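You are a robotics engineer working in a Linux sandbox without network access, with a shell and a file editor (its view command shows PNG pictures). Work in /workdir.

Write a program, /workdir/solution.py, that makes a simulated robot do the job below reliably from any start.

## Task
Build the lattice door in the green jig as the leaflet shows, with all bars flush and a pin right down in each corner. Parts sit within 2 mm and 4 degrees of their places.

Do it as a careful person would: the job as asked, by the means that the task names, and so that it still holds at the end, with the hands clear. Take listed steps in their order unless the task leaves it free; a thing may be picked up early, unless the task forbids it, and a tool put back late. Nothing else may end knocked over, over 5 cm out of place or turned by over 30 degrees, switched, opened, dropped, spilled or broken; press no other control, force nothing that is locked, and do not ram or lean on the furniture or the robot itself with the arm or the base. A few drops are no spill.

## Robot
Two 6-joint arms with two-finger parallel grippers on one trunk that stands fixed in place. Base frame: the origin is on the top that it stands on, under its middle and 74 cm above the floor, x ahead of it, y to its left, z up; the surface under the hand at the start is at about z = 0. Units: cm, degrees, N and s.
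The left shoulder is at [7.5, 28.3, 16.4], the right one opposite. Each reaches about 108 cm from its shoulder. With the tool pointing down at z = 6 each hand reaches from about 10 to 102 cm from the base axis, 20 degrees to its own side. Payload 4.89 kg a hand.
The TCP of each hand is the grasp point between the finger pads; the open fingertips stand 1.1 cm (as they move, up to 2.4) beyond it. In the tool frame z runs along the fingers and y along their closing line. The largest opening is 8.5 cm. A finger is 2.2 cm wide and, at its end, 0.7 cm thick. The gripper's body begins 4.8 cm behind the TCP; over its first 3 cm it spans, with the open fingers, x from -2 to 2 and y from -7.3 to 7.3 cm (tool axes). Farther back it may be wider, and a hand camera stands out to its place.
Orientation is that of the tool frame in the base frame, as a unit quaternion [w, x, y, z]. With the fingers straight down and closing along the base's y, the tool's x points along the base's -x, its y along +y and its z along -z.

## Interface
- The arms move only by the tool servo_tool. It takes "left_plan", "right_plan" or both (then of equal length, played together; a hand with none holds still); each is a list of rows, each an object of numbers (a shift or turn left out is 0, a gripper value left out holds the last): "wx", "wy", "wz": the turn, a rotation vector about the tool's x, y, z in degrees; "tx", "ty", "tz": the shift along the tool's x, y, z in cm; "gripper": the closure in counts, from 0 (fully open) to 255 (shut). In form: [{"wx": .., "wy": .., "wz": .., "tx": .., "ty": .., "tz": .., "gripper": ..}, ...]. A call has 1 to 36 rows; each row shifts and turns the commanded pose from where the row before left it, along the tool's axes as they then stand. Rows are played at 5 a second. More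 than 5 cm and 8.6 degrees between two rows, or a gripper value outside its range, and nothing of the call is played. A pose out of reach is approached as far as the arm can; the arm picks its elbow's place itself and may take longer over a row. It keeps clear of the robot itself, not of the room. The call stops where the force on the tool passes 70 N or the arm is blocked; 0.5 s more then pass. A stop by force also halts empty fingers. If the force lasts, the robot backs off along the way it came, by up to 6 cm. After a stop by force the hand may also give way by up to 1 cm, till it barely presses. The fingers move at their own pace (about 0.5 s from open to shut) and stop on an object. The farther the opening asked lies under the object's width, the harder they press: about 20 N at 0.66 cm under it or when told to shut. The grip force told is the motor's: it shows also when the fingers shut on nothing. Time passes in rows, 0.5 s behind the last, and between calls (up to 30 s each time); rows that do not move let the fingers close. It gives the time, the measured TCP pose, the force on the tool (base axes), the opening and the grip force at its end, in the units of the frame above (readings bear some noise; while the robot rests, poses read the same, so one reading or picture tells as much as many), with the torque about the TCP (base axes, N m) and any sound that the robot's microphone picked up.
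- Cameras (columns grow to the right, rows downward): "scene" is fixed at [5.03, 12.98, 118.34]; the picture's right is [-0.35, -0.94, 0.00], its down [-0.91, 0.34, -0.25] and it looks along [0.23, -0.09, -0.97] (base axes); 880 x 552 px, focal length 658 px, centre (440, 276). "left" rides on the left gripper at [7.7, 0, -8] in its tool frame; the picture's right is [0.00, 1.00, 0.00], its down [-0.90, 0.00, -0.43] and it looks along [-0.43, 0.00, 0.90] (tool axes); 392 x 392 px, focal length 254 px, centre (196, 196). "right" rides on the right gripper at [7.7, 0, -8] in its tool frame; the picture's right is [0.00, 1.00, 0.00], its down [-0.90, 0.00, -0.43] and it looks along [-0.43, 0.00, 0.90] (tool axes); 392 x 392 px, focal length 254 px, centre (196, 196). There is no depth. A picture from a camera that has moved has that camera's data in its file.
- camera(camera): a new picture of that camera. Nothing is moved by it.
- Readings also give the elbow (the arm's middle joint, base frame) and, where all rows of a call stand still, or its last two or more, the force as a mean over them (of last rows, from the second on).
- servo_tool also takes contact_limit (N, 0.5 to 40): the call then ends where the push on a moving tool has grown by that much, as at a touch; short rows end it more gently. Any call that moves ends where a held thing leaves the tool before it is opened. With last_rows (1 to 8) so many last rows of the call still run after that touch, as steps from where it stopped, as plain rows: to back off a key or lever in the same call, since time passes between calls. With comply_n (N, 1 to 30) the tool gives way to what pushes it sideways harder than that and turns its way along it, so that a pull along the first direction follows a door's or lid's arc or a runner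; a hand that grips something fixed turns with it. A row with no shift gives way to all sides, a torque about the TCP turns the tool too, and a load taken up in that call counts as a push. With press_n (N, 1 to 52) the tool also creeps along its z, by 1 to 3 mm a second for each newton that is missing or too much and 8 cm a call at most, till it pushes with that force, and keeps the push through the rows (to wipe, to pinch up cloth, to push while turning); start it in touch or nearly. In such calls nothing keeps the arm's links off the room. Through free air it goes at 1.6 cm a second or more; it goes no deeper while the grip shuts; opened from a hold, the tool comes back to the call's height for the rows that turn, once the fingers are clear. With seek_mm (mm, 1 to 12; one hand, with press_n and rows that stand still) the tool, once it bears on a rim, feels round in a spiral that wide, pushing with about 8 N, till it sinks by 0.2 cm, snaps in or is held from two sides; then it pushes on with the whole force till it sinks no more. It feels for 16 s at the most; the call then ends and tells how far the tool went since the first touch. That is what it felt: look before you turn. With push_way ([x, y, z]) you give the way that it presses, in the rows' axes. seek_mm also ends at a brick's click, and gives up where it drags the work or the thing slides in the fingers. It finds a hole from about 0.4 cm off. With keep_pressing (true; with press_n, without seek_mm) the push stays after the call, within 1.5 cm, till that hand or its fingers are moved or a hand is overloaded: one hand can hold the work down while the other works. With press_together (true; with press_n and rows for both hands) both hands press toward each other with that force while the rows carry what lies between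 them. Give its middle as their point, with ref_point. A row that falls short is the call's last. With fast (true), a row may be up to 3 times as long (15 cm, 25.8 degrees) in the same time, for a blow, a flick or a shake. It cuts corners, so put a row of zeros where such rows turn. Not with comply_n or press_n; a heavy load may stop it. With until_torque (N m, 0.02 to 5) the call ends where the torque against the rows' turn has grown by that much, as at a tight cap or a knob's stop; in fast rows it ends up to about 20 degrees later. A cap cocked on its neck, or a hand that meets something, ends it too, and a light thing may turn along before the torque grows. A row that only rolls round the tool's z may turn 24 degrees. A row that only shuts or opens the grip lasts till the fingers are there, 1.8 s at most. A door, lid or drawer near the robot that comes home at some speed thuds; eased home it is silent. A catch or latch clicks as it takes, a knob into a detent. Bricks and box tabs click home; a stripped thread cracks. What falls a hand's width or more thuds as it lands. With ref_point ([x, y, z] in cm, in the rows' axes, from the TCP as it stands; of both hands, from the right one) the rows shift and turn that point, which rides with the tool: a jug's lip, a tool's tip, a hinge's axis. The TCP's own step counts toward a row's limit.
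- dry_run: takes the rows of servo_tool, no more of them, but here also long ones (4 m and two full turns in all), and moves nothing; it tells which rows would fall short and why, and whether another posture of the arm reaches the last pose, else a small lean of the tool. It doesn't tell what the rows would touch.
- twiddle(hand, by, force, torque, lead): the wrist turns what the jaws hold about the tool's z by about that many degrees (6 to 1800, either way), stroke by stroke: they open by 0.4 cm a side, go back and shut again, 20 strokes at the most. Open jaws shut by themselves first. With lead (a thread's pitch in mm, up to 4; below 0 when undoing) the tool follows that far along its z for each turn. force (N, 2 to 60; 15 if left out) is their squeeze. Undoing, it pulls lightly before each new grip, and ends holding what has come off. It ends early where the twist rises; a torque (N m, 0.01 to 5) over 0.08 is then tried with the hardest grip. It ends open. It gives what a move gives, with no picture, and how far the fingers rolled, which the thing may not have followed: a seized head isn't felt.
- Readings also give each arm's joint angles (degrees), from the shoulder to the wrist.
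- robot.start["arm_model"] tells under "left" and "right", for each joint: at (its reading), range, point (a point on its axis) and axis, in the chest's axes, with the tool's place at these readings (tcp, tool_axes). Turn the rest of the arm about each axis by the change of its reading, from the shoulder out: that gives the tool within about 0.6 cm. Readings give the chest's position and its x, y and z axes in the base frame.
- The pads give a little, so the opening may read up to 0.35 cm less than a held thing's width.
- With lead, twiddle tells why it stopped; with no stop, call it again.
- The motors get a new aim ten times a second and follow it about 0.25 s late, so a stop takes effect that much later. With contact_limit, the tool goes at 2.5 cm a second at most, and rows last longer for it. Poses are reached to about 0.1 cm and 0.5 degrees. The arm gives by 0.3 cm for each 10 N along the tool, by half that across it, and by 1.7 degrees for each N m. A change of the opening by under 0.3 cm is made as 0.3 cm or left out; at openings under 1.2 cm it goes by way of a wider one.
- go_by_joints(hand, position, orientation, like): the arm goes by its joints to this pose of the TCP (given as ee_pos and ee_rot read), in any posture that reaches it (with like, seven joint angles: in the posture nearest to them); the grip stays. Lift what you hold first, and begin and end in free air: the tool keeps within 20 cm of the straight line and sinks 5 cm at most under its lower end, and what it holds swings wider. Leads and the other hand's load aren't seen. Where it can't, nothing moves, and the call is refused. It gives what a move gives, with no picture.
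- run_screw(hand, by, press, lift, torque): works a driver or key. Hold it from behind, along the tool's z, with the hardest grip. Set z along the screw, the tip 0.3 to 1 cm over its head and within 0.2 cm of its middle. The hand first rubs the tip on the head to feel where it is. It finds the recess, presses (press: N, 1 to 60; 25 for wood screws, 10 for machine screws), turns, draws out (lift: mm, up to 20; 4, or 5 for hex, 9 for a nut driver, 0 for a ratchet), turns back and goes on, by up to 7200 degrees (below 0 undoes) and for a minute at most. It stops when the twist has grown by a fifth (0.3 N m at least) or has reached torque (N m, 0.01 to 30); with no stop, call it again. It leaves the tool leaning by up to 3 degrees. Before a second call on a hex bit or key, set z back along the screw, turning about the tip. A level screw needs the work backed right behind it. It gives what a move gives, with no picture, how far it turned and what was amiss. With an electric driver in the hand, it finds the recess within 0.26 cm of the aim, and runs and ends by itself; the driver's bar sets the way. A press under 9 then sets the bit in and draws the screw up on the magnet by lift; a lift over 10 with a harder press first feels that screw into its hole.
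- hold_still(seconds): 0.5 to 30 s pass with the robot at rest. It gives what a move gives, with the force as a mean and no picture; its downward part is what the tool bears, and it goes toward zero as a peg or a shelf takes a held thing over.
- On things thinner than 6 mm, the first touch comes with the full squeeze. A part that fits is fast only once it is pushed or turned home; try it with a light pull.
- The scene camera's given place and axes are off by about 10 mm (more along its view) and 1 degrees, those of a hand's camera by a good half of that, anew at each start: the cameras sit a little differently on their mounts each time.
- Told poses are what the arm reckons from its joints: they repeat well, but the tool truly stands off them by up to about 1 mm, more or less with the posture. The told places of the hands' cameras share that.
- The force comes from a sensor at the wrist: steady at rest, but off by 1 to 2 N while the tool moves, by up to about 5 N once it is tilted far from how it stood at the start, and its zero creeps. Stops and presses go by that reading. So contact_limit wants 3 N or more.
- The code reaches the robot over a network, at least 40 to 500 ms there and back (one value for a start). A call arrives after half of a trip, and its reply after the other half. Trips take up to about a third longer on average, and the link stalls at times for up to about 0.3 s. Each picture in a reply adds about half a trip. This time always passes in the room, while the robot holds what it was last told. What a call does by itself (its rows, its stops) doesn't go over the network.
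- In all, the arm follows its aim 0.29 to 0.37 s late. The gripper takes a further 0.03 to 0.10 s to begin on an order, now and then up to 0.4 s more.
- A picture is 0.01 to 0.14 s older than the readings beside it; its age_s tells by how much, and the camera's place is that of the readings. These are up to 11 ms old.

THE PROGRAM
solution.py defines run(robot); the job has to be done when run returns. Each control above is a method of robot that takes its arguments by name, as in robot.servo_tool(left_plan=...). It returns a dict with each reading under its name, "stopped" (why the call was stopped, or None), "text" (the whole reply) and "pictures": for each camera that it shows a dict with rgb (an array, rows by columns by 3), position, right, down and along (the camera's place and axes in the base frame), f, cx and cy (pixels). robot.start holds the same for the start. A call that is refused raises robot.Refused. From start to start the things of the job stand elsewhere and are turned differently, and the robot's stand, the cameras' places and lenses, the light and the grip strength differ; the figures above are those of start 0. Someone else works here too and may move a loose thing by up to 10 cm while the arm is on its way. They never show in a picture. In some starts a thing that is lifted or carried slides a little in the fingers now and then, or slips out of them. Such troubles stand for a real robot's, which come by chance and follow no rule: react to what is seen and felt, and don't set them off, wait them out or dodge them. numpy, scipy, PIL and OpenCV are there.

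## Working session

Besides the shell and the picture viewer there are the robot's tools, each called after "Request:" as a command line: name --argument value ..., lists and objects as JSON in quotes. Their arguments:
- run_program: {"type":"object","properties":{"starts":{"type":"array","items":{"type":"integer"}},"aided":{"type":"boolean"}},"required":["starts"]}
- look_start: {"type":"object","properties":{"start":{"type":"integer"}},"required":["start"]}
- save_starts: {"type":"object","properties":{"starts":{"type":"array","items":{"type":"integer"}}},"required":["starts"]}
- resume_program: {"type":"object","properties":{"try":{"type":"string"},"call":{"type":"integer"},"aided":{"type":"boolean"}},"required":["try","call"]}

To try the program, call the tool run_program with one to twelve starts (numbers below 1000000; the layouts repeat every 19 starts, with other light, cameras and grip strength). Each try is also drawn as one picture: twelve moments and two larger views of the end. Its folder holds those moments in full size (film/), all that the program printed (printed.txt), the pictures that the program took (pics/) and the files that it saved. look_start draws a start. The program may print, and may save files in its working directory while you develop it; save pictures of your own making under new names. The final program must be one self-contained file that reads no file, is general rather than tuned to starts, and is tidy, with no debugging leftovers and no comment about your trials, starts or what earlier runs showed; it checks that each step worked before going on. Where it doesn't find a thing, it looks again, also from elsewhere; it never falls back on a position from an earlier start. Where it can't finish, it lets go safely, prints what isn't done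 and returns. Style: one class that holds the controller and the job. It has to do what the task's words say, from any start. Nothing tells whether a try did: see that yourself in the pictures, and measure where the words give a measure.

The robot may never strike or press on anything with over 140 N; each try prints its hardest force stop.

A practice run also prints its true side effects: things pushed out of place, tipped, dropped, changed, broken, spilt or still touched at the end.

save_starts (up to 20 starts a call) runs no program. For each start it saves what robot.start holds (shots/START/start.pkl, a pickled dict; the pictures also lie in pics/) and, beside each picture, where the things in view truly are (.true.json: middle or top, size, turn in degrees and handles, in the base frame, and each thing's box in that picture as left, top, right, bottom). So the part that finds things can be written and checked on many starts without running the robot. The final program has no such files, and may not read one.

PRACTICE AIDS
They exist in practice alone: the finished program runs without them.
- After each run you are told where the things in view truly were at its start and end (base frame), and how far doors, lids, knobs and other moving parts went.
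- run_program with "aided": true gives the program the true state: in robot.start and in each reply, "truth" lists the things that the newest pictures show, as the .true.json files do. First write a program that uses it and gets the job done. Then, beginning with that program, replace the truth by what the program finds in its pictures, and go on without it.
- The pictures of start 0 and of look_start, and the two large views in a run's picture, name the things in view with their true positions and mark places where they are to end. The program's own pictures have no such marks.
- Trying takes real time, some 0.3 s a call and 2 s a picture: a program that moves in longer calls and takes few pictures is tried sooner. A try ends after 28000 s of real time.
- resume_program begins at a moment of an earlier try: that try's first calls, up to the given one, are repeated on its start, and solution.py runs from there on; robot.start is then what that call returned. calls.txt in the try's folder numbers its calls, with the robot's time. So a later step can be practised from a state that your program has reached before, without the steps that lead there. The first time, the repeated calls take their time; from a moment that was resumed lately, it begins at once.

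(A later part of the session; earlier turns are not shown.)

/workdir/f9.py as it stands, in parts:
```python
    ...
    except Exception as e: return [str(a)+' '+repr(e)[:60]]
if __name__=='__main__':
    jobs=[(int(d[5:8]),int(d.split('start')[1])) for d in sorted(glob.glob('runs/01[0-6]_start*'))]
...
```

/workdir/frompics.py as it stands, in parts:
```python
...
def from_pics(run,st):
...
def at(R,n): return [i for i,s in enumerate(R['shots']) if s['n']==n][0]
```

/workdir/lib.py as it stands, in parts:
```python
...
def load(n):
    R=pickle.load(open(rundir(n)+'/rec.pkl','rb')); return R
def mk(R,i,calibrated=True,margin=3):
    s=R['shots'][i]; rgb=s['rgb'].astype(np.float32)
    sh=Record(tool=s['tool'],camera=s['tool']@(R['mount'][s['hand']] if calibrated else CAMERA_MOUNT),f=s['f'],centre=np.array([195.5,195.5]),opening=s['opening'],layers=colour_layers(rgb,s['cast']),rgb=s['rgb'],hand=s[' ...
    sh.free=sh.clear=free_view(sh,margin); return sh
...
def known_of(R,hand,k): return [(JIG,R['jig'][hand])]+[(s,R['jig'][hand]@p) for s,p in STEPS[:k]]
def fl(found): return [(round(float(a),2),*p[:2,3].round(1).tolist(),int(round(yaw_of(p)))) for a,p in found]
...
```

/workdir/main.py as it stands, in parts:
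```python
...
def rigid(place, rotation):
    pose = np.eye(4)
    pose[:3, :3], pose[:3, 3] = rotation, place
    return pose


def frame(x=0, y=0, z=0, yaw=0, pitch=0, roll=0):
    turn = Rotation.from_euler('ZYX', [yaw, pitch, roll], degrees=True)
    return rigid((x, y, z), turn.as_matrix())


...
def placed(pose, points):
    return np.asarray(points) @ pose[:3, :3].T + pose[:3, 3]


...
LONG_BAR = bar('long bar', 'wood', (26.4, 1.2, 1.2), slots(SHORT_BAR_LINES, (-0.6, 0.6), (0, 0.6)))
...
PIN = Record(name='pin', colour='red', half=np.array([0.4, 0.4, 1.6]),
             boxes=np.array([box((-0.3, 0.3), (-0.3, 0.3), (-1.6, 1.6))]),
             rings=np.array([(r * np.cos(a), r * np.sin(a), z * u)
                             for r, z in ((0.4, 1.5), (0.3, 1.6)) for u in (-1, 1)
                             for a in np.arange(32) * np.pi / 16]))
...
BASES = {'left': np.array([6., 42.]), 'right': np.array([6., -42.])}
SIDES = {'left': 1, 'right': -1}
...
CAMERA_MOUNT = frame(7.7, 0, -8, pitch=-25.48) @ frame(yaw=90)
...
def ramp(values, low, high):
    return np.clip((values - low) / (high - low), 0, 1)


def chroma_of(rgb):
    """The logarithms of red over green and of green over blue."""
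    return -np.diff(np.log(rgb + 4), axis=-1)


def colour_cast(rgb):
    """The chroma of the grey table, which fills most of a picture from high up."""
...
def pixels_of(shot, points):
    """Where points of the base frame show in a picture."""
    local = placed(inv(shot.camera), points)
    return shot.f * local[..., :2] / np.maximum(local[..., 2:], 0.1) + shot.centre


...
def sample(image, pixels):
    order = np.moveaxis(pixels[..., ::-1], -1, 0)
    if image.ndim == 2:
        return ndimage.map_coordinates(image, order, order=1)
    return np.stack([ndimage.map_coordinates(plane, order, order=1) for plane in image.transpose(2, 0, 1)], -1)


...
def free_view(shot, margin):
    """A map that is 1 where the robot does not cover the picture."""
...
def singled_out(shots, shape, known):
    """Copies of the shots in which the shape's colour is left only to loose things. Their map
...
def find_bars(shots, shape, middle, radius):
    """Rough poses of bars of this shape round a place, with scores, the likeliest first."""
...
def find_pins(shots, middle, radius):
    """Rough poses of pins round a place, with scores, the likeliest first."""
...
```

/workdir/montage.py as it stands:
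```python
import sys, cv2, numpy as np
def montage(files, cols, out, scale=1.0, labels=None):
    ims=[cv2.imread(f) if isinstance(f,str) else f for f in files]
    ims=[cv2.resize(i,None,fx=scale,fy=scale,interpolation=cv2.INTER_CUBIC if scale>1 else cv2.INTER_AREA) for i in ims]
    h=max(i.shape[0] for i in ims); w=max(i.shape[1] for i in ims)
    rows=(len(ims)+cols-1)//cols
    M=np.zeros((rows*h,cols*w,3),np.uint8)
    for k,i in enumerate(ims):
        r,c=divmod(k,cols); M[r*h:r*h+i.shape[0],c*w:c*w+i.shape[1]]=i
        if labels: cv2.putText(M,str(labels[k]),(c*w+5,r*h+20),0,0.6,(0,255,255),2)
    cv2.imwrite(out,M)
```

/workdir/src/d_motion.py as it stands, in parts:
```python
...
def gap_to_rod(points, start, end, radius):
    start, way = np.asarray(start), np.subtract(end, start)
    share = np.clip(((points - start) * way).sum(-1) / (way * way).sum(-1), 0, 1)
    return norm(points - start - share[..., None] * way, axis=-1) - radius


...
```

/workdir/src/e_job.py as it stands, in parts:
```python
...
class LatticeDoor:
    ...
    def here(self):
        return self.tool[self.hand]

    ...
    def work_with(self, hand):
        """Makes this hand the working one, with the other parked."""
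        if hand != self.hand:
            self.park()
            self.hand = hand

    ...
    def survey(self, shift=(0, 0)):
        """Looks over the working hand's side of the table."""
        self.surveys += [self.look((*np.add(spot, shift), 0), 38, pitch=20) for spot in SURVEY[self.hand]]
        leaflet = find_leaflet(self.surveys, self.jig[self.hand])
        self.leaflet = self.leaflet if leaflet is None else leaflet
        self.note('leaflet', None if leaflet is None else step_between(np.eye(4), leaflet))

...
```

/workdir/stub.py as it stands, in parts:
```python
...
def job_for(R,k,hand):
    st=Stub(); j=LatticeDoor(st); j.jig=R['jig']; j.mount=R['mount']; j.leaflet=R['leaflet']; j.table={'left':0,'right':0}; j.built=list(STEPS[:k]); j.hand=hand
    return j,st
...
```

View /workdir/view/m.png

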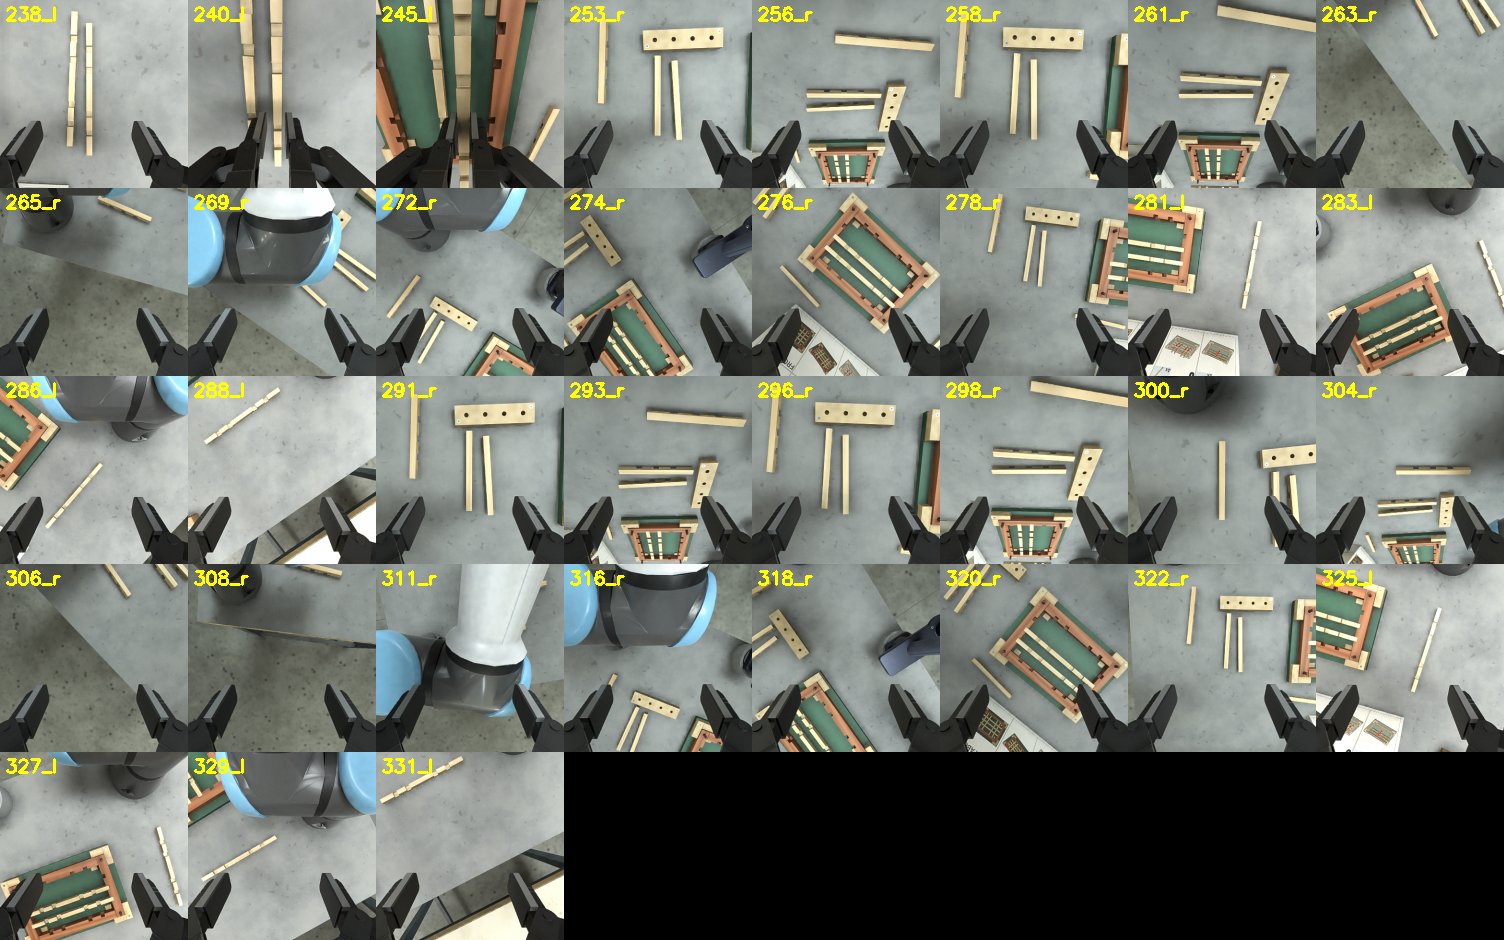

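```bash
cd /workdir && cat > t.py <<'E'
exec(open('frompics.py').read())
rows=[]
for st,ns in ((27,(281,286,288,325)),(28,(302,304,306,308))):
    R=from_pics(17,st); a=[];b=[]
    for n in ns:
        sh=mk(R,at(R,n)); a.append(sh.rgb[:,:,::-1]); b.append(np.dstack([np.uint8(255*sh.layers['wood']*sh.free)]*3))
    rows+=[np.hstack(a),np.hstack(b)]
    known=known_of(R,'left',10)
    sv=[mk(R,i) for i,s in enumerate(R['shots']) if (263<=s['n']<=288 if st==27 else 284<=s['n']<=308)]
    print(st,fl(find_bars(singled_out(sv,LONG_BAR,known),LONG_BAR,(35,0),68)))
    print({h:R['shots'][[s['hand'] for s in R['shots']].index(h)]['cast'] for h in BASES})
    p=frame(36.4,43,0.6,-1) if st==27 else frame(33.2,38.1,0.6,-13)
    for n in ns[:3]:
        sh=mk(R,at(R,n)); px=pixels_of(sh,placed(p,[(x,0,0.6) for x in (-11,-6.4,0,6.4,11)])); c=sample(sh.layers['rgb'],px)
        print(n,c.round().astype(int).tolist(),(chroma_of(c)-R['shots'][at(R,n)]['cast']).round(2).tolist(),np.median(sh.layers['rgb'].max(2)))
cv2.imwrite('view/m.png',cv2.resize(np.vstack(rows),None,fx=0.8,fy=0.8,interpolation=cv2.INTER_AREA))
E
python t.py
```

```text
27 [(0.43, 34.6, -26.2, -2), (0.36, 34.8, -22.4, 2), (0.24, 25.4, -36.8, -6), (0.24, 53.4, 1.6, 82)]
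{'left': array([-0.02 ,  0.035], dtype=float32), 'right': array([-0.05 ,  0.025], dtype=float32)}
281 [[255, 255, 243], [255, 255, 241], [255, 255, 222], [255, 255, 216], [255, 255, 216]] [[0.019999999552965164, 0.009999999776482582], [0.019999999552965164, 0.019999999552965164], [0.019999999552965164, 0.10000000149011612], [0.019999999552965164, 0.12999999523162842], [0.019999999552965164, 0.12999999523162842]] 181.9829
286 [[255, 254, 214], [254, 249, 204], [252, 232, 182], [255, 248, 198], [255, 255, 221]] [[0.019999999552965164, 0.12999999523162842], [0.03999999910593033, 0.1599999964237213], [0.10000000149011612, 0.20000000298023224], [0.05000000074505806, 0.18000000715255737], [0.019999999552965164, 0.10000000149011612]] 171.54811
288 [[254, 254, 228], [255, 255, 239], [255, 255, 224], [254, 254, 217], [254, 254, 224]] [[0.019999999552965164, 0.07000000029802322], [0.019999999552965164, 0.029999999329447746], [0.019999999552965164, 0.09000000357627869], [0.019999999552965164, 0.11999999731779099], [0.019999999552965164, 0.09000000357627869]] 192.0278
28 [(0.4, 29.2, -28.8, -2), (0.37, 33.8, 38.0, -14), (0.32, 38.6, -45.8, -78), (0.24, 34.4, -36.0, -2), (0.23, 46.0, -5.0, -82), (0.17, 69.4, 64.8, 74), (0.16, 66.0, 65.6, 76)]
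{'left': array([-0.065, -0.052], dtype=float32), 'right': array([0.007, 0.009], dtype=float32)}
302 [[255, 255, 252], [254, 254, 249], [255, 254, 232], [254, 255, 232], [253, 253, 234]] [[0.05999999865889549, 0.05999999865889549], [0.05999999865889549, 0.07000000029802322], [0.07000000029802322, 0.14000000059604645], [0.05999999865889549, 0.14000000059604645], [0.07000000029802322, 0.12999999523162842]] 184.2128
304 [[255, 255, 255], [254, 254, 249], [254, 255, 224], [253, 250, 215], [255, 254, 230]] [[0.07000000029802322, 0.05000000074505806], [0.07000000029802322, 0.07000000029802322], [0.05999999865889549, 0.18000000715255737], [0.07999999821186066, 0.20000000298023224], [0.07000000029802322, 0.15000000596046448]] 165.84177
306 [[254, 254, 250], [254, 254, 232], [243, 235, 199], [239, 230, 197], [39, 45, 45]] [[0.07000000029802322, 0.07000000029802322], [0.07000000029802322, 0.14000000059604645], [0.10000000149011612, 0.2199999988079071], [0.10000000149011612, 0.20999999344348907], [-0.05000000074505806, 0.03999999910593033]] 173.75618
```

View /workdir/view/m.png

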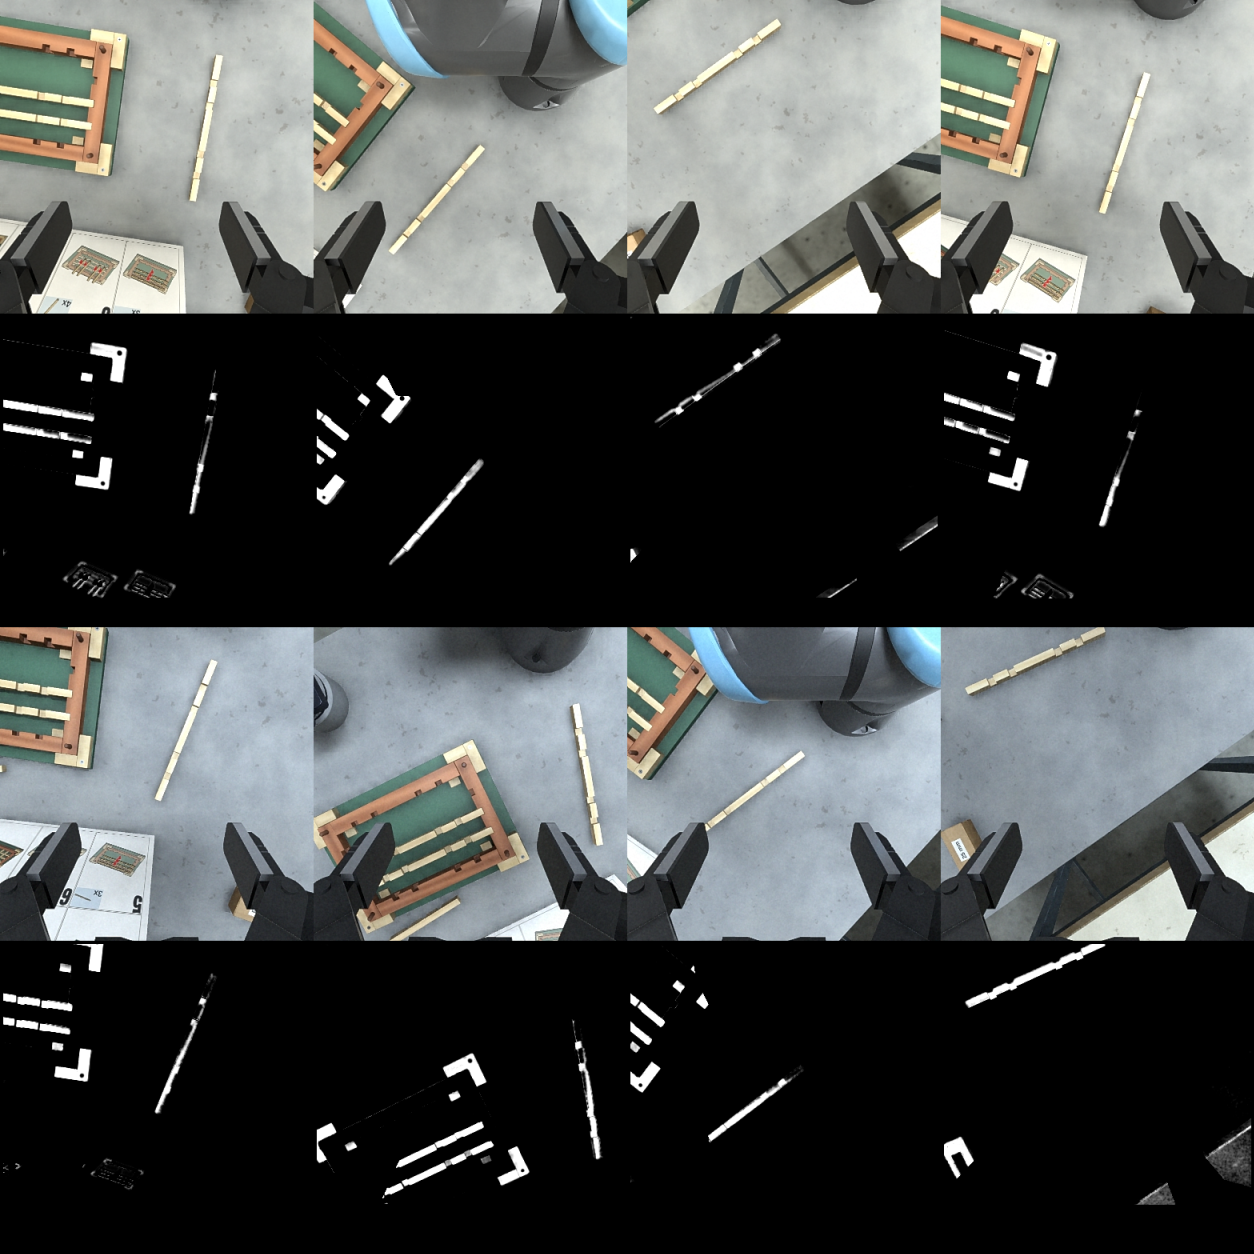

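Request:
save_starts --starts '[1000,1001,1002,1003,1004,1005,1006,1007,1008,1009,1010,1011,1012,1013,1014,1015,1016,1017,1018,1019]'

```text
shots/1000: start.pkl, pics/000_scene.true.json, pics/000_right.true.json, pics/000_left.true.json
shots/1001: start.pkl, pics/000_scene.true.json, pics/000_right.true.json, pics/000_left.true.json
shots/1002: start.pkl, pics/000_scene.true.json, pics/000_right.true.json, pics/000_left.true.json
shots/1003: start.pkl, pics/000_scene.true.json, pics/000_right.true.json, pics/000_left.true.json
shots/1004: start.pkl, pics/000_scene.true.json, pics/000_right.true.json, pics/000_left.true.json
shots/1005: start.pkl, pics/000_scene.true.json, pics/000_right.true.json, pics/000_left.true.json
shots/1006: start.pkl, pics/000_scene.true.json, pics/000_right.true.json, pics/000_left.true.json
shots/1007: start.pkl, pics/000_scene.true.json, pics/000_right.true.json, pics/000_left.true.json
shots/1008: start.pkl, pics/000_scene.true.json, pics/000_right.true.json, pics/000_left.true.json
shots/1009: start.pkl, pics/000_scene.true.json, pics/000_right.true.json, pics/000_left.true.json
shots/1010: start.pkl, pics/000_scene.true.json, pics/000_right.true.json, pics/000_left.true.json
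shots/1011: start.pkl, pics/000_scene.true.json, pics/000_right.true.json, pics/000_left.true.json
shots/1012: start.pkl, pics/000_scene.true.json, pics/000_right.true.json, pics/000_left.true.json
shots/1013: start.pkl, pics/000_scene.true.json, pics/000_right.true.json, pics/000_left.true.json
shots/1014: start.pkl, pics/000_scene.true.json, pics/000_right.true.json, pics/000_left.true.json
shots/1015: start.pkl, pics/000_scene.true.json, pics/000_right.true.json, pics/000_left.true.json
shots/1016: start.pkl, pics/000_scene.true.json, pics/000_right.true.json, pics/000_left.true.json
shots/1017: start.pkl, pics/000_scene.true.json, pics/000_right.true.json, pics/000_left.true.json
shots/1018: start.pkl, pics/000_scene.true.json, pics/000_right.true.json, pics/000_left.true.json
shots/1019: start.pkl, pics/000_scene.true.json, pics/000_right.true.json, pics/000_left.true.json
```

```bash
cd /workdir; ls shots | tr '\n' ' '; ls shots/1000 shots/1000/pics; cat > t.py <<'E'
exec(open('lib.py').read())
for d in sorted(glob.glob('runs/01[67]_start*'),key=lambda d:int(d.split('start')[1])):
    o=d.split('start')[1]
    for hand in BASES:
        fs=sorted(glob.glob(d+'/pics/*_%s.png'%hand)); m=[];cl=[]
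        for f in fs:
            im=cv2.imread(f); m.append(np.median(im.max(2)[:250])); cl.append((im[:,:,1]>250).mean())
        if fs: o+='  %s start %3d med %3d..%3d..%3d clip %.3f'%(hand[0],m[0],min(m),np.median(m),max(m),np.median(cl))
    print(o)
E
python t.py
```

```text
0 1 10 1000 1001 1002 1003 1004 1005 1006 1007 1008 1009 1010 1011 1012 1013 1014 1015 1016 1017 1018 1019 11 12 13 14 15 16 17 18 2 3 4 5 6 7 8 9 shots/1000:
pics
start.pkl

shots/1000/pics:
000_left.json
000_left.png
000_left.true.json
000_right.json
000_right.png
000_right.true.json
000_scene.json
000_scene.png
000_scene.true.json
3  l start 113 med  81..108..139 clip 0.000  r start 106 med  86..104..128 clip 0.000
4  l start  80 med  68.. 89..125 clip 0.000  r start  96 med  73..102..137 clip 0.000
6  l start 100 med  69.. 99..130 clip 0.000  r start 104 med  76..102..129 clip 0.000
7  l start 106 med  75..101..132 clip 0.000  r start 103 med  64..104..132 clip 0.000
9  l start 108 med  82..109..137 clip 0.000  r start 121 med  81..115..140 clip 0.000
10  l start 125 med  87..117..145 clip 0.000  r start 122 med  86..117..163 clip 0.000
12  l start 111 med  85..111..139 clip 0.000  r start 112 med  77..116..144 clip 0.000
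13  l start  96 med  68.. 92..115 clip 0.000  r start  97 med  70.. 98..128 clip 0.000
14  l start 108 med  78..101..137 clip 0.000  r start  89 med  34..104..136 clip 0.000
15  l start 141 med 103..138..178 clip 0.001  r start 139 med  92..126..157 clip 0.000
17  l start 103 med  81..106..133 clip 0.000  r start 112 med  77..109..135 clip 0.000
18  l start 109 med  74..102..129 clip 0.000  r start 124 med  89..121..160 clip 0.000
20  l start 106 med  87..112..140 clip 0.000  r start 119 med  89..121..147 clip 0.000
21  l start 114 med  95..114..144 clip 0.000  r start 123 med  77..106..131 clip 0.000
22  l start 108 med  85..113..138 clip 0.000  r start 105 med  84..113..144 clip 0.000
23  l start 122 med 102..129..167 clip 0.000  r start  99 med  80..103..136 clip 0.000
24  l start  94 med  69.. 94..114 clip 0.000  r start  96 med  79..100..122 clip 0.000
25  l start 108 med  78..110..141 clip 0.000  r start  94 med  70.. 93..119 clip 0.000
26  l start 119 med  81..109..138 clip 0.000  r start 109 med  64..106..127 clip 0.000
27  l start 165 med 118..157..195 clip 0.012  r start 142 med 106..152..183 clip 0.003
28  l start 145 med 113..163..203 clip 0.009  r start 140 med  89..133..158 clip 0.000
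29  l start 119 med  90..118..149 clip 0.000  r start 145 med 107..125..158 clip 0.000
30  l start 120 med  86..121..146 clip 0.000  r start  99 med  72..105..120 clip 0.000
31  l start 119 med  81..108..133 clip 0.000  r start 101 med  73.. 94..107 clip 0.000
```

Request:
save_starts --starts '[1020,1021,1022,1023,1024,1025,1026,1027,1028,1029,1030,1031,1032,1033,1034,1035,1036,1037,1038,1039]'

```text
shots/1020: start.pkl, pics/000_scene.true.json, pics/000_right.true.json, pics/000_left.true.json
shots/1021: start.pkl, pics/000_scene.true.json, pics/000_right.true.json, pics/000_left.true.json
shots/1022: start.pkl, pics/000_scene.true.json, pics/000_right.true.json, pics/000_left.true.json
shots/1023: start.pkl, pics/000_scene.true.json, pics/000_right.true.json, pics/000_left.true.json
shots/1024: start.pkl, pics/000_scene.true.json, pics/000_right.true.json, pics/000_left.true.json
shots/1025: start.pkl, pics/000_scene.true.json, pics/000_right.true.json, pics/000_left.true.json
shots/1026: start.pkl, pics/000_scene.true.json, pics/000_right.true.json, pics/000_left.true.json
shots/1027: start.pkl, pics/000_scene.true.json, pics/000_right.true.json, pics/000_left.true.json
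shots/1028: start.pkl, pics/000_scene.true.json, pics/000_right.true.json, pics/000_left.true.json
shots/1029: start.pkl, pics/000_scene.true.json, pics/000_right.true.json, pics/000_left.true.json
shots/1030: start.pkl, pics/000_scene.true.json, pics/000_right.true.json, pics/000_left.true.json
shots/1031: start.pkl, pics/000_scene.true.json, pics/000_right.true.json, pics/000_left.true.json
shots/1032: start.pkl, pics/000_scene.true.json, pics/000_right.true.json, pics/000_left.true.json
shots/1033: start.pkl, pics/000_scene.true.json, pics/000_right.true.json, pics/000_left.true.json
shots/1034: start.pkl, pics/000_scene.true.json, pics/000_right.true.json, pics/000_left.true.json
shots/1035: start.pkl, pics/000_scene.true.json, pics/000_right.true.json, pics/000_left.true.json
shots/1036: start.pkl, pics/000_scene.true.json, pics/000_right.true.json, pics/000_left.true.json
shots/1037: start.pkl, pics/000_scene.true.json, pics/000_right.true.json, pics/000_left.true.json
shots/1038: start.pkl, pics/000_scene.true.json, pics/000_right.true.json, pics/000_left.true.json
shots/1039: start.pkl, pics/000_scene.true.json, pics/000_right.true.json, pics/000_left.true.json
```

Request:
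save_starts --starts '[1040,1041,1042,1043,1044,1045,1046,1047,1048,1049,1050,1051,1052,1053,1054,1055,1056,1057,1058,1059]'

```text
shots/1040: start.pkl, pics/000_scene.true.json, pics/000_right.true.json, pics/000_left.true.json
shots/1041: start.pkl, pics/000_scene.true.json, pics/000_right.true.json, pics/000_left.true.json
shots/1042: start.pkl, pics/000_scene.true.json, pics/000_right.true.json, pics/000_left.true.json
shots/1043: start.pkl, pics/000_scene.true.json, pics/000_right.true.json, pics/000_left.true.json
shots/1044: start.pkl, pics/000_scene.true.json, pics/000_right.true.json, pics/000_left.true.json
shots/1045: start.pkl, pics/000_scene.true.json, pics/000_right.true.json, pics/000_left.true.json
shots/1046: start.pkl, pics/000_scene.true.json, pics/000_right.true.json, pics/000_left.true.json
shots/1047: start.pkl, pics/000_scene.true.json, pics/000_right.true.json, pics/000_left.true.json
shots/1048: start.pkl, pics/000_scene.true.json, pics/000_right.true.json, pics/000_left.true.json
shots/1049: start.pkl, pics/000_scene.true.json, pics/000_right.true.json, pics/000_left.true.json
shots/1050: start.pkl, pics/000_scene.true.json, pics/000_right.true.json, pics/000_left.true.json
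shots/1051: start.pkl, pics/000_scene.true.json, pics/000_right.true.json, pics/000_left.true.json
shots/1052: start.pkl, pics/000_scene.true.json, pics/000_right.true.json, pics/000_left.true.json
shots/1053: start.pkl, pics/000_scene.true.json, pics/000_right.true.json, pics/000_left.true.json
shots/1054: start.pkl, pics/000_scene.true.json, pics/000_right.true.json, pics/000_left.true.json
shots/1055: start.pkl, pics/000_scene.true.json, pics/000_right.true.json, pics/000_left.true.json
shots/1056: start.pkl, pics/000_scene.true.json, pics/000_right.true.json, pics/000_left.true.json
shots/1057: start.pkl, pics/000_scene.true.json, pics/000_right.true.json, pics/000_left.true.json
shots/1058: start.pkl, pics/000_scene.true.json, pics/000_right.true.json, pics/000_left.true.json
shots/1059: start.pkl, pics/000_scene.true.json, pics/000_right.true.json, pics/000_left.true.json
```

Request:
save_starts --starts '[1060,1061,1062,1063,1064,1065,1066,1067,1068,1069,1070,1071,1072,1073,1074,1075,1076,1077,1078,1079]'

```text
shots/1060: start.pkl, pics/000_scene.true.json, pics/000_right.true.json, pics/000_left.true.json
shots/1061: start.pkl, pics/000_scene.true.json, pics/000_right.true.json, pics/000_left.true.json
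shots/1062: start.pkl, pics/000_scene.true.json, pics/000_right.true.json, pics/000_left.true.json
shots/1063: start.pkl, pics/000_scene.true.json, pics/000_right.true.json, pics/000_left.true.json
shots/1064: start.pkl, pics/000_scene.true.json, pics/000_right.true.json, pics/000_left.true.json
shots/1065: start.pkl, pics/000_scene.true.json, pics/000_right.true.json, pics/000_left.true.json
shots/1066: start.pkl, pics/000_scene.true.json, pics/000_right.true.json, pics/000_left.true.json
shots/1067: start.pkl, pics/000_scene.true.json, pics/000_right.true.json, pics/000_left.true.json
shots/1068: start.pkl, pics/000_scene.true.json, pics/000_right.true.json, pics/000_left.true.json
shots/1069: start.pkl, pics/000_scene.true.json, pics/000_right.true.json, pics/000_left.true.json
shots/1070: start.pkl, pics/000_scene.true.json, pics/000_right.true.json, pics/000_left.true.json
shots/1071: start.pkl, pics/000_scene.true.json, pics/000_right.true.json, pics/000_left.true.json
shots/1072: start.pkl, pics/000_scene.true.json, pics/000_right.true.json, pics/000_left.true.json
shots/1073: start.pkl, pics/000_scene.true.json, pics/000_right.true.json, pics/000_left.true.json
shots/1074: start.pkl, pics/000_scene.true.json, pics/000_right.true.json, pics/000_left.true.json
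shots/1075: start.pkl, pics/000_scene.true.json, pics/000_right.true.json, pics/000_left.true.json
shots/1076: start.pkl, pics/000_scene.true.json, pics/000_right.true.json, pics/000_left.true.json
shots/1077: start.pkl, pics/000_scene.true.json, pics/000_right.true.json, pics/000_left.true.json
shots/1078: start.pkl, pics/000_scene.true.json, pics/000_right.true.json, pics/000_left.true.json
shots/1079: start.pkl, pics/000_scene.true.json, pics/000_right.true.json, pics/000_left.true.json
```

Request:
save_starts --starts '[1080,1081,1082,1083,1084,1085,1086,1087,1088,1089,1090,1091,1092,1093,1094,1095,1096,1097,1098,1099]'

```text
shots/1080: start.pkl, pics/000_scene.true.json, pics/000_right.true.json, pics/000_left.true.json
shots/1081: start.pkl, pics/000_scene.true.json, pics/000_right.true.json, pics/000_left.true.json
shots/1082: start.pkl, pics/000_scene.true.json, pics/000_right.true.json, pics/000_left.true.json
shots/1083: start.pkl, pics/000_scene.true.json, pics/000_right.true.json, pics/000_left.true.json
shots/1084: start.pkl, pics/000_scene.true.json, pics/000_right.true.json, pics/000_left.true.json
shots/1085: start.pkl, pics/000_scene.true.json, pics/000_right.true.json, pics/000_left.true.json
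shots/1086: start.pkl, pics/000_scene.true.json, pics/000_right.true.json, pics/000_left.true.json
shots/1087: start.pkl, pics/000_scene.true.json, pics/000_right.true.json, pics/000_left.true.json
shots/1088: start.pkl, pics/000_scene.true.json, pics/000_right.true.json, pics/000_left.true.json
shots/1089: start.pkl, pics/000_scene.true.json, pics/000_right.true.json, pics/000_left.true.json
shots/1090: start.pkl, pics/000_scene.true.json, pics/000_right.true.json, pics/000_left.true.json
shots/1091: start.pkl, pics/000_scene.true.json, pics/000_right.true.json, pics/000_left.true.json
shots/1092: start.pkl, pics/000_scene.true.json, pics/000_right.true.json, pics/000_left.true.json
shots/1093: start.pkl, pics/000_scene.true.json, pics/000_right.true.json, pics/000_left.true.json
shots/1094: start.pkl, pics/000_scene.true.json, pics/000_right.true.json, pics/000_left.true.json
shots/1095: start.pkl, pics/000_scene.true.json, pics/000_right.true.json, pics/000_left.true.json
shots/1096: start.pkl, pics/000_scene.true.json, pics/000_right.true.json, pics/000_left.true.json
shots/1097: start.pkl, pics/000_scene.true.json, pics/000_right.true.json, pics/000_left.true.json
shots/1098: start.pkl, pics/000_scene.true.json, pics/000_right.true.json, pics/000_left.true.json
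shots/1099: start.pkl, pics/000_scene.true.json, pics/000_right.true.json, pics/000_left.true.json
```

```bash
cd /workdir && cat > stats.py <<'E'
exec(open('lib.py').read())
rows=[]
for d in glob.glob('shots/1???')+glob.glob('runs/01[67]_start*'):
    st=int(d.split('/')[1].split('start')[-1])
    for hand in BASES:
        f=d+'/pics/000_%s.png'%hand; rgb=cv2.imread(f)[:,:,::-1].astype(np.float32)
        g=rgb.mean(2); cast=colour_cast(rgb)
        lap=g-cv2.GaussianBlur(g,(0,0),1.2); noise=1.48*np.median(np.abs(lap[:200]))
        gx=np.hypot(cv2.Sobel(g,cv2.CV_32F,1,0),cv2.Sobel(g,cv2.CV_32F,0,1))/8; g2=cv2.GaussianBlur(g,(0,0),2.5); gx2=np.hypot(cv2.Sobel(g2,cv2.CV_32F,1,0),cv2.Sobel(g2,cv2.CV_32F,0,1))/8
        sharp=np.percentile(gx,99)/np.percentile(gx2,99)
        rows.append((st,hand=='left',g.mean(),np.median(rgb.max(2)[:250]),*cast,noise,sharp))
A=np.array(rows); names='mean median castR castY noise sharp'.split()
for k,n in enumerate(names):
    o=np.argsort(A[:,k+2]); f=lambda i:'%d%s:%.3g'%(A[i,0],'l' if A[i,1] else 'r',A[i,k+2])
    ran=A[A[:,0]<1000,k+2]
    print(n,np.percentile(A[:,k+2],[5,50,95]).round(3),'run range',ran.min().round(3),ran.max().round(3),'\n   low',[f(i) for i in o[:5]],'\n   high',[f(i) for i in o[::-1][:7]])
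E
python stats.py
```

```text
mean [ 80.843 100.137 125.244] run range 77.634 150.012 
   low ['1082r:67.8', '1063r:68.4', '1015l:69.4', '1021r:73.8', '1046l:76.6'] 
   high ['1024l:158', '27l:150', '1096l:139', '1083r:134', '1037l:132', '15r:130', '1026l:129']
median [ 89. 112. 141.] run range 80.0 165.0 
   low ['1063r:74', '1082r:74', '1046l:78', '4l:80', '1015l:81'] 
   high ['27l:165', '1024l:160', '1083r:157', '1096l:149', '1060l:148', '1037l:147', '28l:145']
castR [-0.069 -0.006  0.052] run range -0.073 0.091 
   low ['1059l:-0.227', '1067r:-0.108', '1010r:-0.101', '1010l:-0.0927', '1040l:-0.0854'] 
   high ['1090r:0.109', '1018l:0.0976', '7r:0.091', '1076l:0.081', '1053l:0.0756', '1059r:0.0753', '1002l:0.0653']
castY [-0.019  0.05   0.124] run range -0.071 0.109 
   low ['20r:-0.071', '1059l:-0.0649', '1010r:-0.0482', '28l:-0.047', '1013r:-0.0395'] 
   high ['1012r:0.153', '1087r:0.15', '1059r:0.142', '1097r:0.142', '1063r:0.141', '1090r:0.141', '1063l:0.138']
noise [0.76  1.229 2.277] run range 0.653 2.574 
   low ['1034r:0.62', '1060r:0.631', '4r:0.653', '1096r:0.654', '1020l:0.655'] 
   high ['1037r:2.63', '28l:2.57', '1057l:2.53', '1072l:2.53', '1036l:2.43', '1090r:2.4', '1019r:2.36']
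sharp [2.223 3.105 4.033] run range 2.073 4.637 
   low ['1006r:2.03', '1063r:2.03', '4r:2.07', '1044r:2.12', '1001r:2.13'] 
   high ['12l:4.64', '1074l:4.62', '1062l:4.44', '1078l:4.33', '1009l:4.27', '6l:4.23', '1032l:4.19']
```

```bash
cd /workdir; cat > t.py <<'E'
exec(open('lib.py').read())
ks=['1024l','1096l','1083r','1082r','1063r','1015l','1059l','1090r','1012r','1067r']
ims=[cv2.imread('shots/%s/pics/000_%s.png'%(k[:4],'left' if k[4]=='l' else 'right')) for k in ks]
montage(ims,5,'view/m.png',0.75,ks)
E
python t.py
```

```text
(no output)
```

View /workdir/view/m.png

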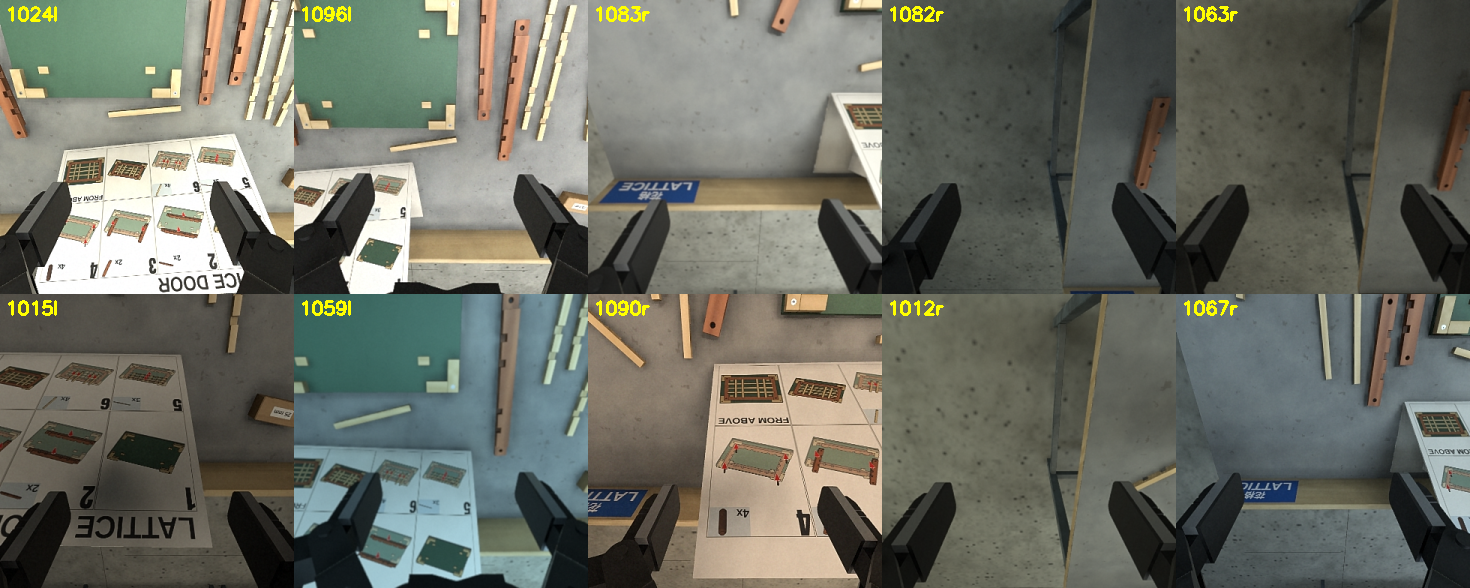

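```bash
cd /workdir && cat > t.py <<'E'
exec(open('lib.py').read())
import json
# chroma of known surfaces in the start pictures, after removing the cast
rows=[]
for d in sorted(glob.glob('shots/1???')):
    for hand in BASES:
        b=d+'/pics/000_%s'%hand; rgb=cv2.imread(b+'.png')[:,:,::-1].astype(np.float32); j=json.load(open(b+'.json')); T=json.load(open(b+'.true.json'))
        T=T if isinstance(T,list) else T.get('things') or list(T.values())[0]
        sm=cv2.GaussianBlur(rgb,(0,0),1); cast=colour_cast(rgb); ch=chroma_of(sm)-cast
        sh=Record(camera=rigid(j['position'],np.transpose([j[k] for k in('right','down','along')])),f=j['f'],centre=np.array([195.5,195.5]))
        for t in T:
            if t['name'] not in('long frame stile','short frame rail','long lattice bar','short lattice bar'): continue
            c=t.get('centre') or t.get('middle'); p=frame(*c,t['yaw']); L=t['size'][0]/2-3
            best=None
            pts=placed(p,[(x,0,t['size'][2]/2) for x in np.linspace(-L,L,15)]); px=pixels_of(sh,pts); ok=(px>8).all(1)&(px[:,0]<384)&(px[:,1]<220)
            if ok.sum()<6: continue
            k=0 if 'frame' in t['name'] else 1
            vals=[np.median(sample(ch,px[ok]+(dx,dy)),axis=0) for dx in range(-6,7,2) for dy in range(-6,7,2)]
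            v=sorted(vals,key=lambda v:-v[k])[6]
            rows.append((int(d[-4:]),hand=='left',k,*v))
A=np.array(rows)
for k,n in enumerate(('frame','wood')):
    B=A[A[:,2]==k]; print(n,len(B),'red',np.percentile(B[:,3],[0,2,10,50,90,100]),'yellow',np.percentile(B[:,4],[0,2,10,50,90,100])); print(B[np.argsort(B[:,3+k])[:8]])
E
python t.py
```

```text
frame 137 red [0.25  0.319 0.337 0.36  0.402 0.441] yellow [0.122 0.18  0.195 0.221 0.257 0.356]
[[1025.       0.       0.       0.25     0.122]
 [1024.       1.       0.       0.31     0.203]
 [1024.       1.       0.       0.315    0.196]
 [1096.       1.       0.       0.321    0.2  ]
 [1053.       1.       0.       0.325    0.218]
 [1093.       1.       0.       0.329    0.221]
 [1067.       0.       0.       0.331    0.181]
 [1034.       1.       0.       0.331    0.213]]
wood 299 red [0.005 0.066 0.099 0.114 0.13  0.173] yellow [0.08  0.164 0.186 0.211 0.24  0.272]
[[1024.       1.       1.       0.005    0.08 ]
 [1090.       0.       1.       0.066    0.124]
 [1024.       1.       1.       0.009    0.125]
 [1026.       1.       1.       0.057    0.131]
 [1097.       0.       1.       0.087    0.141]
 [1068.       1.       1.       0.092    0.164]
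 [1078.       0.       1.       0.107    0.164]
 [1040.       0.       1.       0.109    0.167]]
```

```bash
cd /workdir && cat > cov.py <<'E'
exec(open('stub.py').read())
R=load((16,4))
def shots_of(rounds):
    j,st=job_for(R,0,'right'); st.verbose=False; out=[]; j.note=lambda*a:None
    def shoot():
        sh=Record(hand=j.hand,tool=j.here,camera=j.here@CAMERA_MOUNT,opening=8.53,f=254,centre=np.array([195.5,195.5]),layers={'rgb':np.zeros((392,392,3),np.float32),'white':np.zeros((392,392),np.float32)})
        sh.free=sh.clear=free_view(sh,3); out.append(sh); return sh
    j.shoot=shoot; rounds(j); return out
def cover_map(shots):
    cells=np.stack(np.broadcast_arrays(np.arange(-10,75,0.5)[:,None],np.arange(85,-85,-0.5)[None],1.6),-1)[::-1]
    best=np.full(cells.shape[:2],99.)
    for sh in shots:
        d=norm(cells-sh.camera[:3,3],axis=-1); ok=(sample(sh.free,pixels_of(sh,cells))>0.5)
        for base in BASES.values():
            ray=cells[...,None,:]+(sh.camera[:3,3]-cells)[...,None,:]*np.linspace(0,0.6,14)[:,None]
            ok&=(gap_to_rod(ray,(*base,0),(*base,17),6.5)>0).all(-1)
        best=np.minimum(best,np.where(ok,d,99))
    im=cv2.applyColorMap(np.uint8(ramp(best,20,60)*255),cv2.COLORMAP_JET); im[best>90]=0
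    im=cv2.resize(im,None,fx=2,fy=2,interpolation=0)
    for x in range(0,71,10): cv2.putText(im,str(x),(0,int((74.5-x)*4)),0,0.35,(255,255,255))
    for y in range(-80,81,20): cv2.putText(im,str(y),(int((85-y)*4),335),0,0.35,(255,255,255))
    return im
if __name__=='__main__':
    def rnd(n):
        def f(j):
            for hand in ('right','left'):
                j.work_with(hand); j.survey((-3*n,4*SIDES[hand]*n))
        return f
    cv2.imwrite('view/m.png',np.vstack([cover_map(shots_of(rnd(n))) for n in range(3)]))
E
python cov.py
```

```text
(no output)
```

View /workdir/view/m.png

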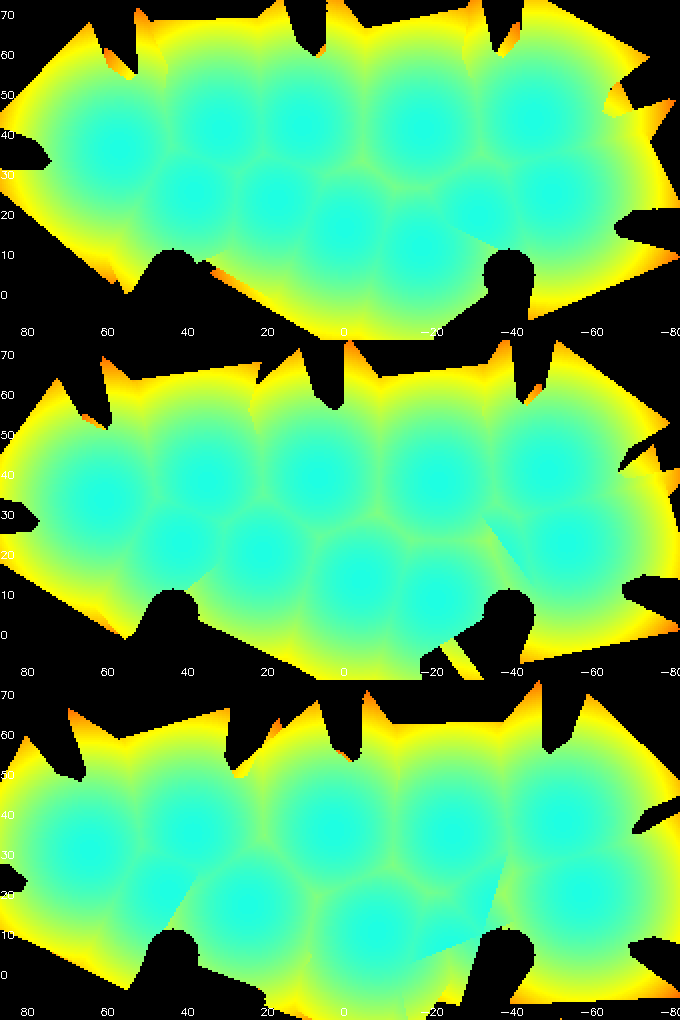

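```bash
cd /workdir && cat > t.py <<'E'
exec(open('frompics.py').read())
R=from_pics(17,24); known=known_of(R,'right',4)
idx=[i for i,s in enumerate(R['shots']) if s['n'] in (4,6,23,25,27,30,32,35,38,42,44,60,62,64,67)]
sv=singled_out([mk(R,i) for i in idx],PIN,known)
print(fl(find_pins(sv,(35,0),68)))
P=np.array([[16.2,-31.6,1.6]]); ims=[]; lab=[]
for i in idx+[at(R,232),at(R,236),at(R,268),at(R,272)]:
    sh=mk(R,i); px=pixels_of(sh,P)[0]
    if not((px>0).all() and (px<392).all()): continue
    im=sh.rgb[:,:,::-1].copy(); cs,_=cv2.findContours(np.uint8(sh.free),cv2.RETR_LIST,cv2.CHAIN_APPROX_NONE); cv2.drawContours(im,cs,-1,(0,255,255),1)
    cv2.circle(im,tuple(px.round().astype(int).tolist()),14,(255,0,255),1); ims.append(im); lab.append(R['shots'][i]['n'])
    c=px.round().astype(int); w=sh.layers['red'][max(c[1]-8,0):c[1]+9,max(c[0]-8,0):c[0]+9]; print(lab[-1],w.max().round(2),(cv2.blur(w,(3,3))>0.55).sum(),w.sum().round(1),norm(sh.camera[:3,3]-P).round(1))
montage(ims,4,'view/m.png',1.0,lab)
E
python t.py
```

```text
[(1.0, 35.5, -36.7, 0), (1.0, 63.1, -27.8, 0), (1.0, 32.0, -42.3, 0), (1.0, 34.0, -41.3, 0), (0.95, 63.4, -18.5, 0), (0.93, 62.9, -8.7, 0), (0.74, 64.1, 4.1, 0), (0.73, 23.9, -44.1, 0), (0.66, 61.1, 3.2, 0), (0.64, 22.5, -55.9, 0), (0.6, 17.7, -31.4, 0), (0.6, 23.9, -47.8, 0)]
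4 0.89 2 7.0 57.2
6 1.0 20 23.0 41.6
25 0.0 0 0.0 43.9
27 0.79 1 5.1 37.3
30 0.64 0 2.2 38.8
42 1.0 2 5.7 57.0
232 0.0 0 0.0 37.5
236 0.74 0 3.3 38.3
268 0.0 0 0.0 38.1
272 0.81 0 1.7 38.4
```

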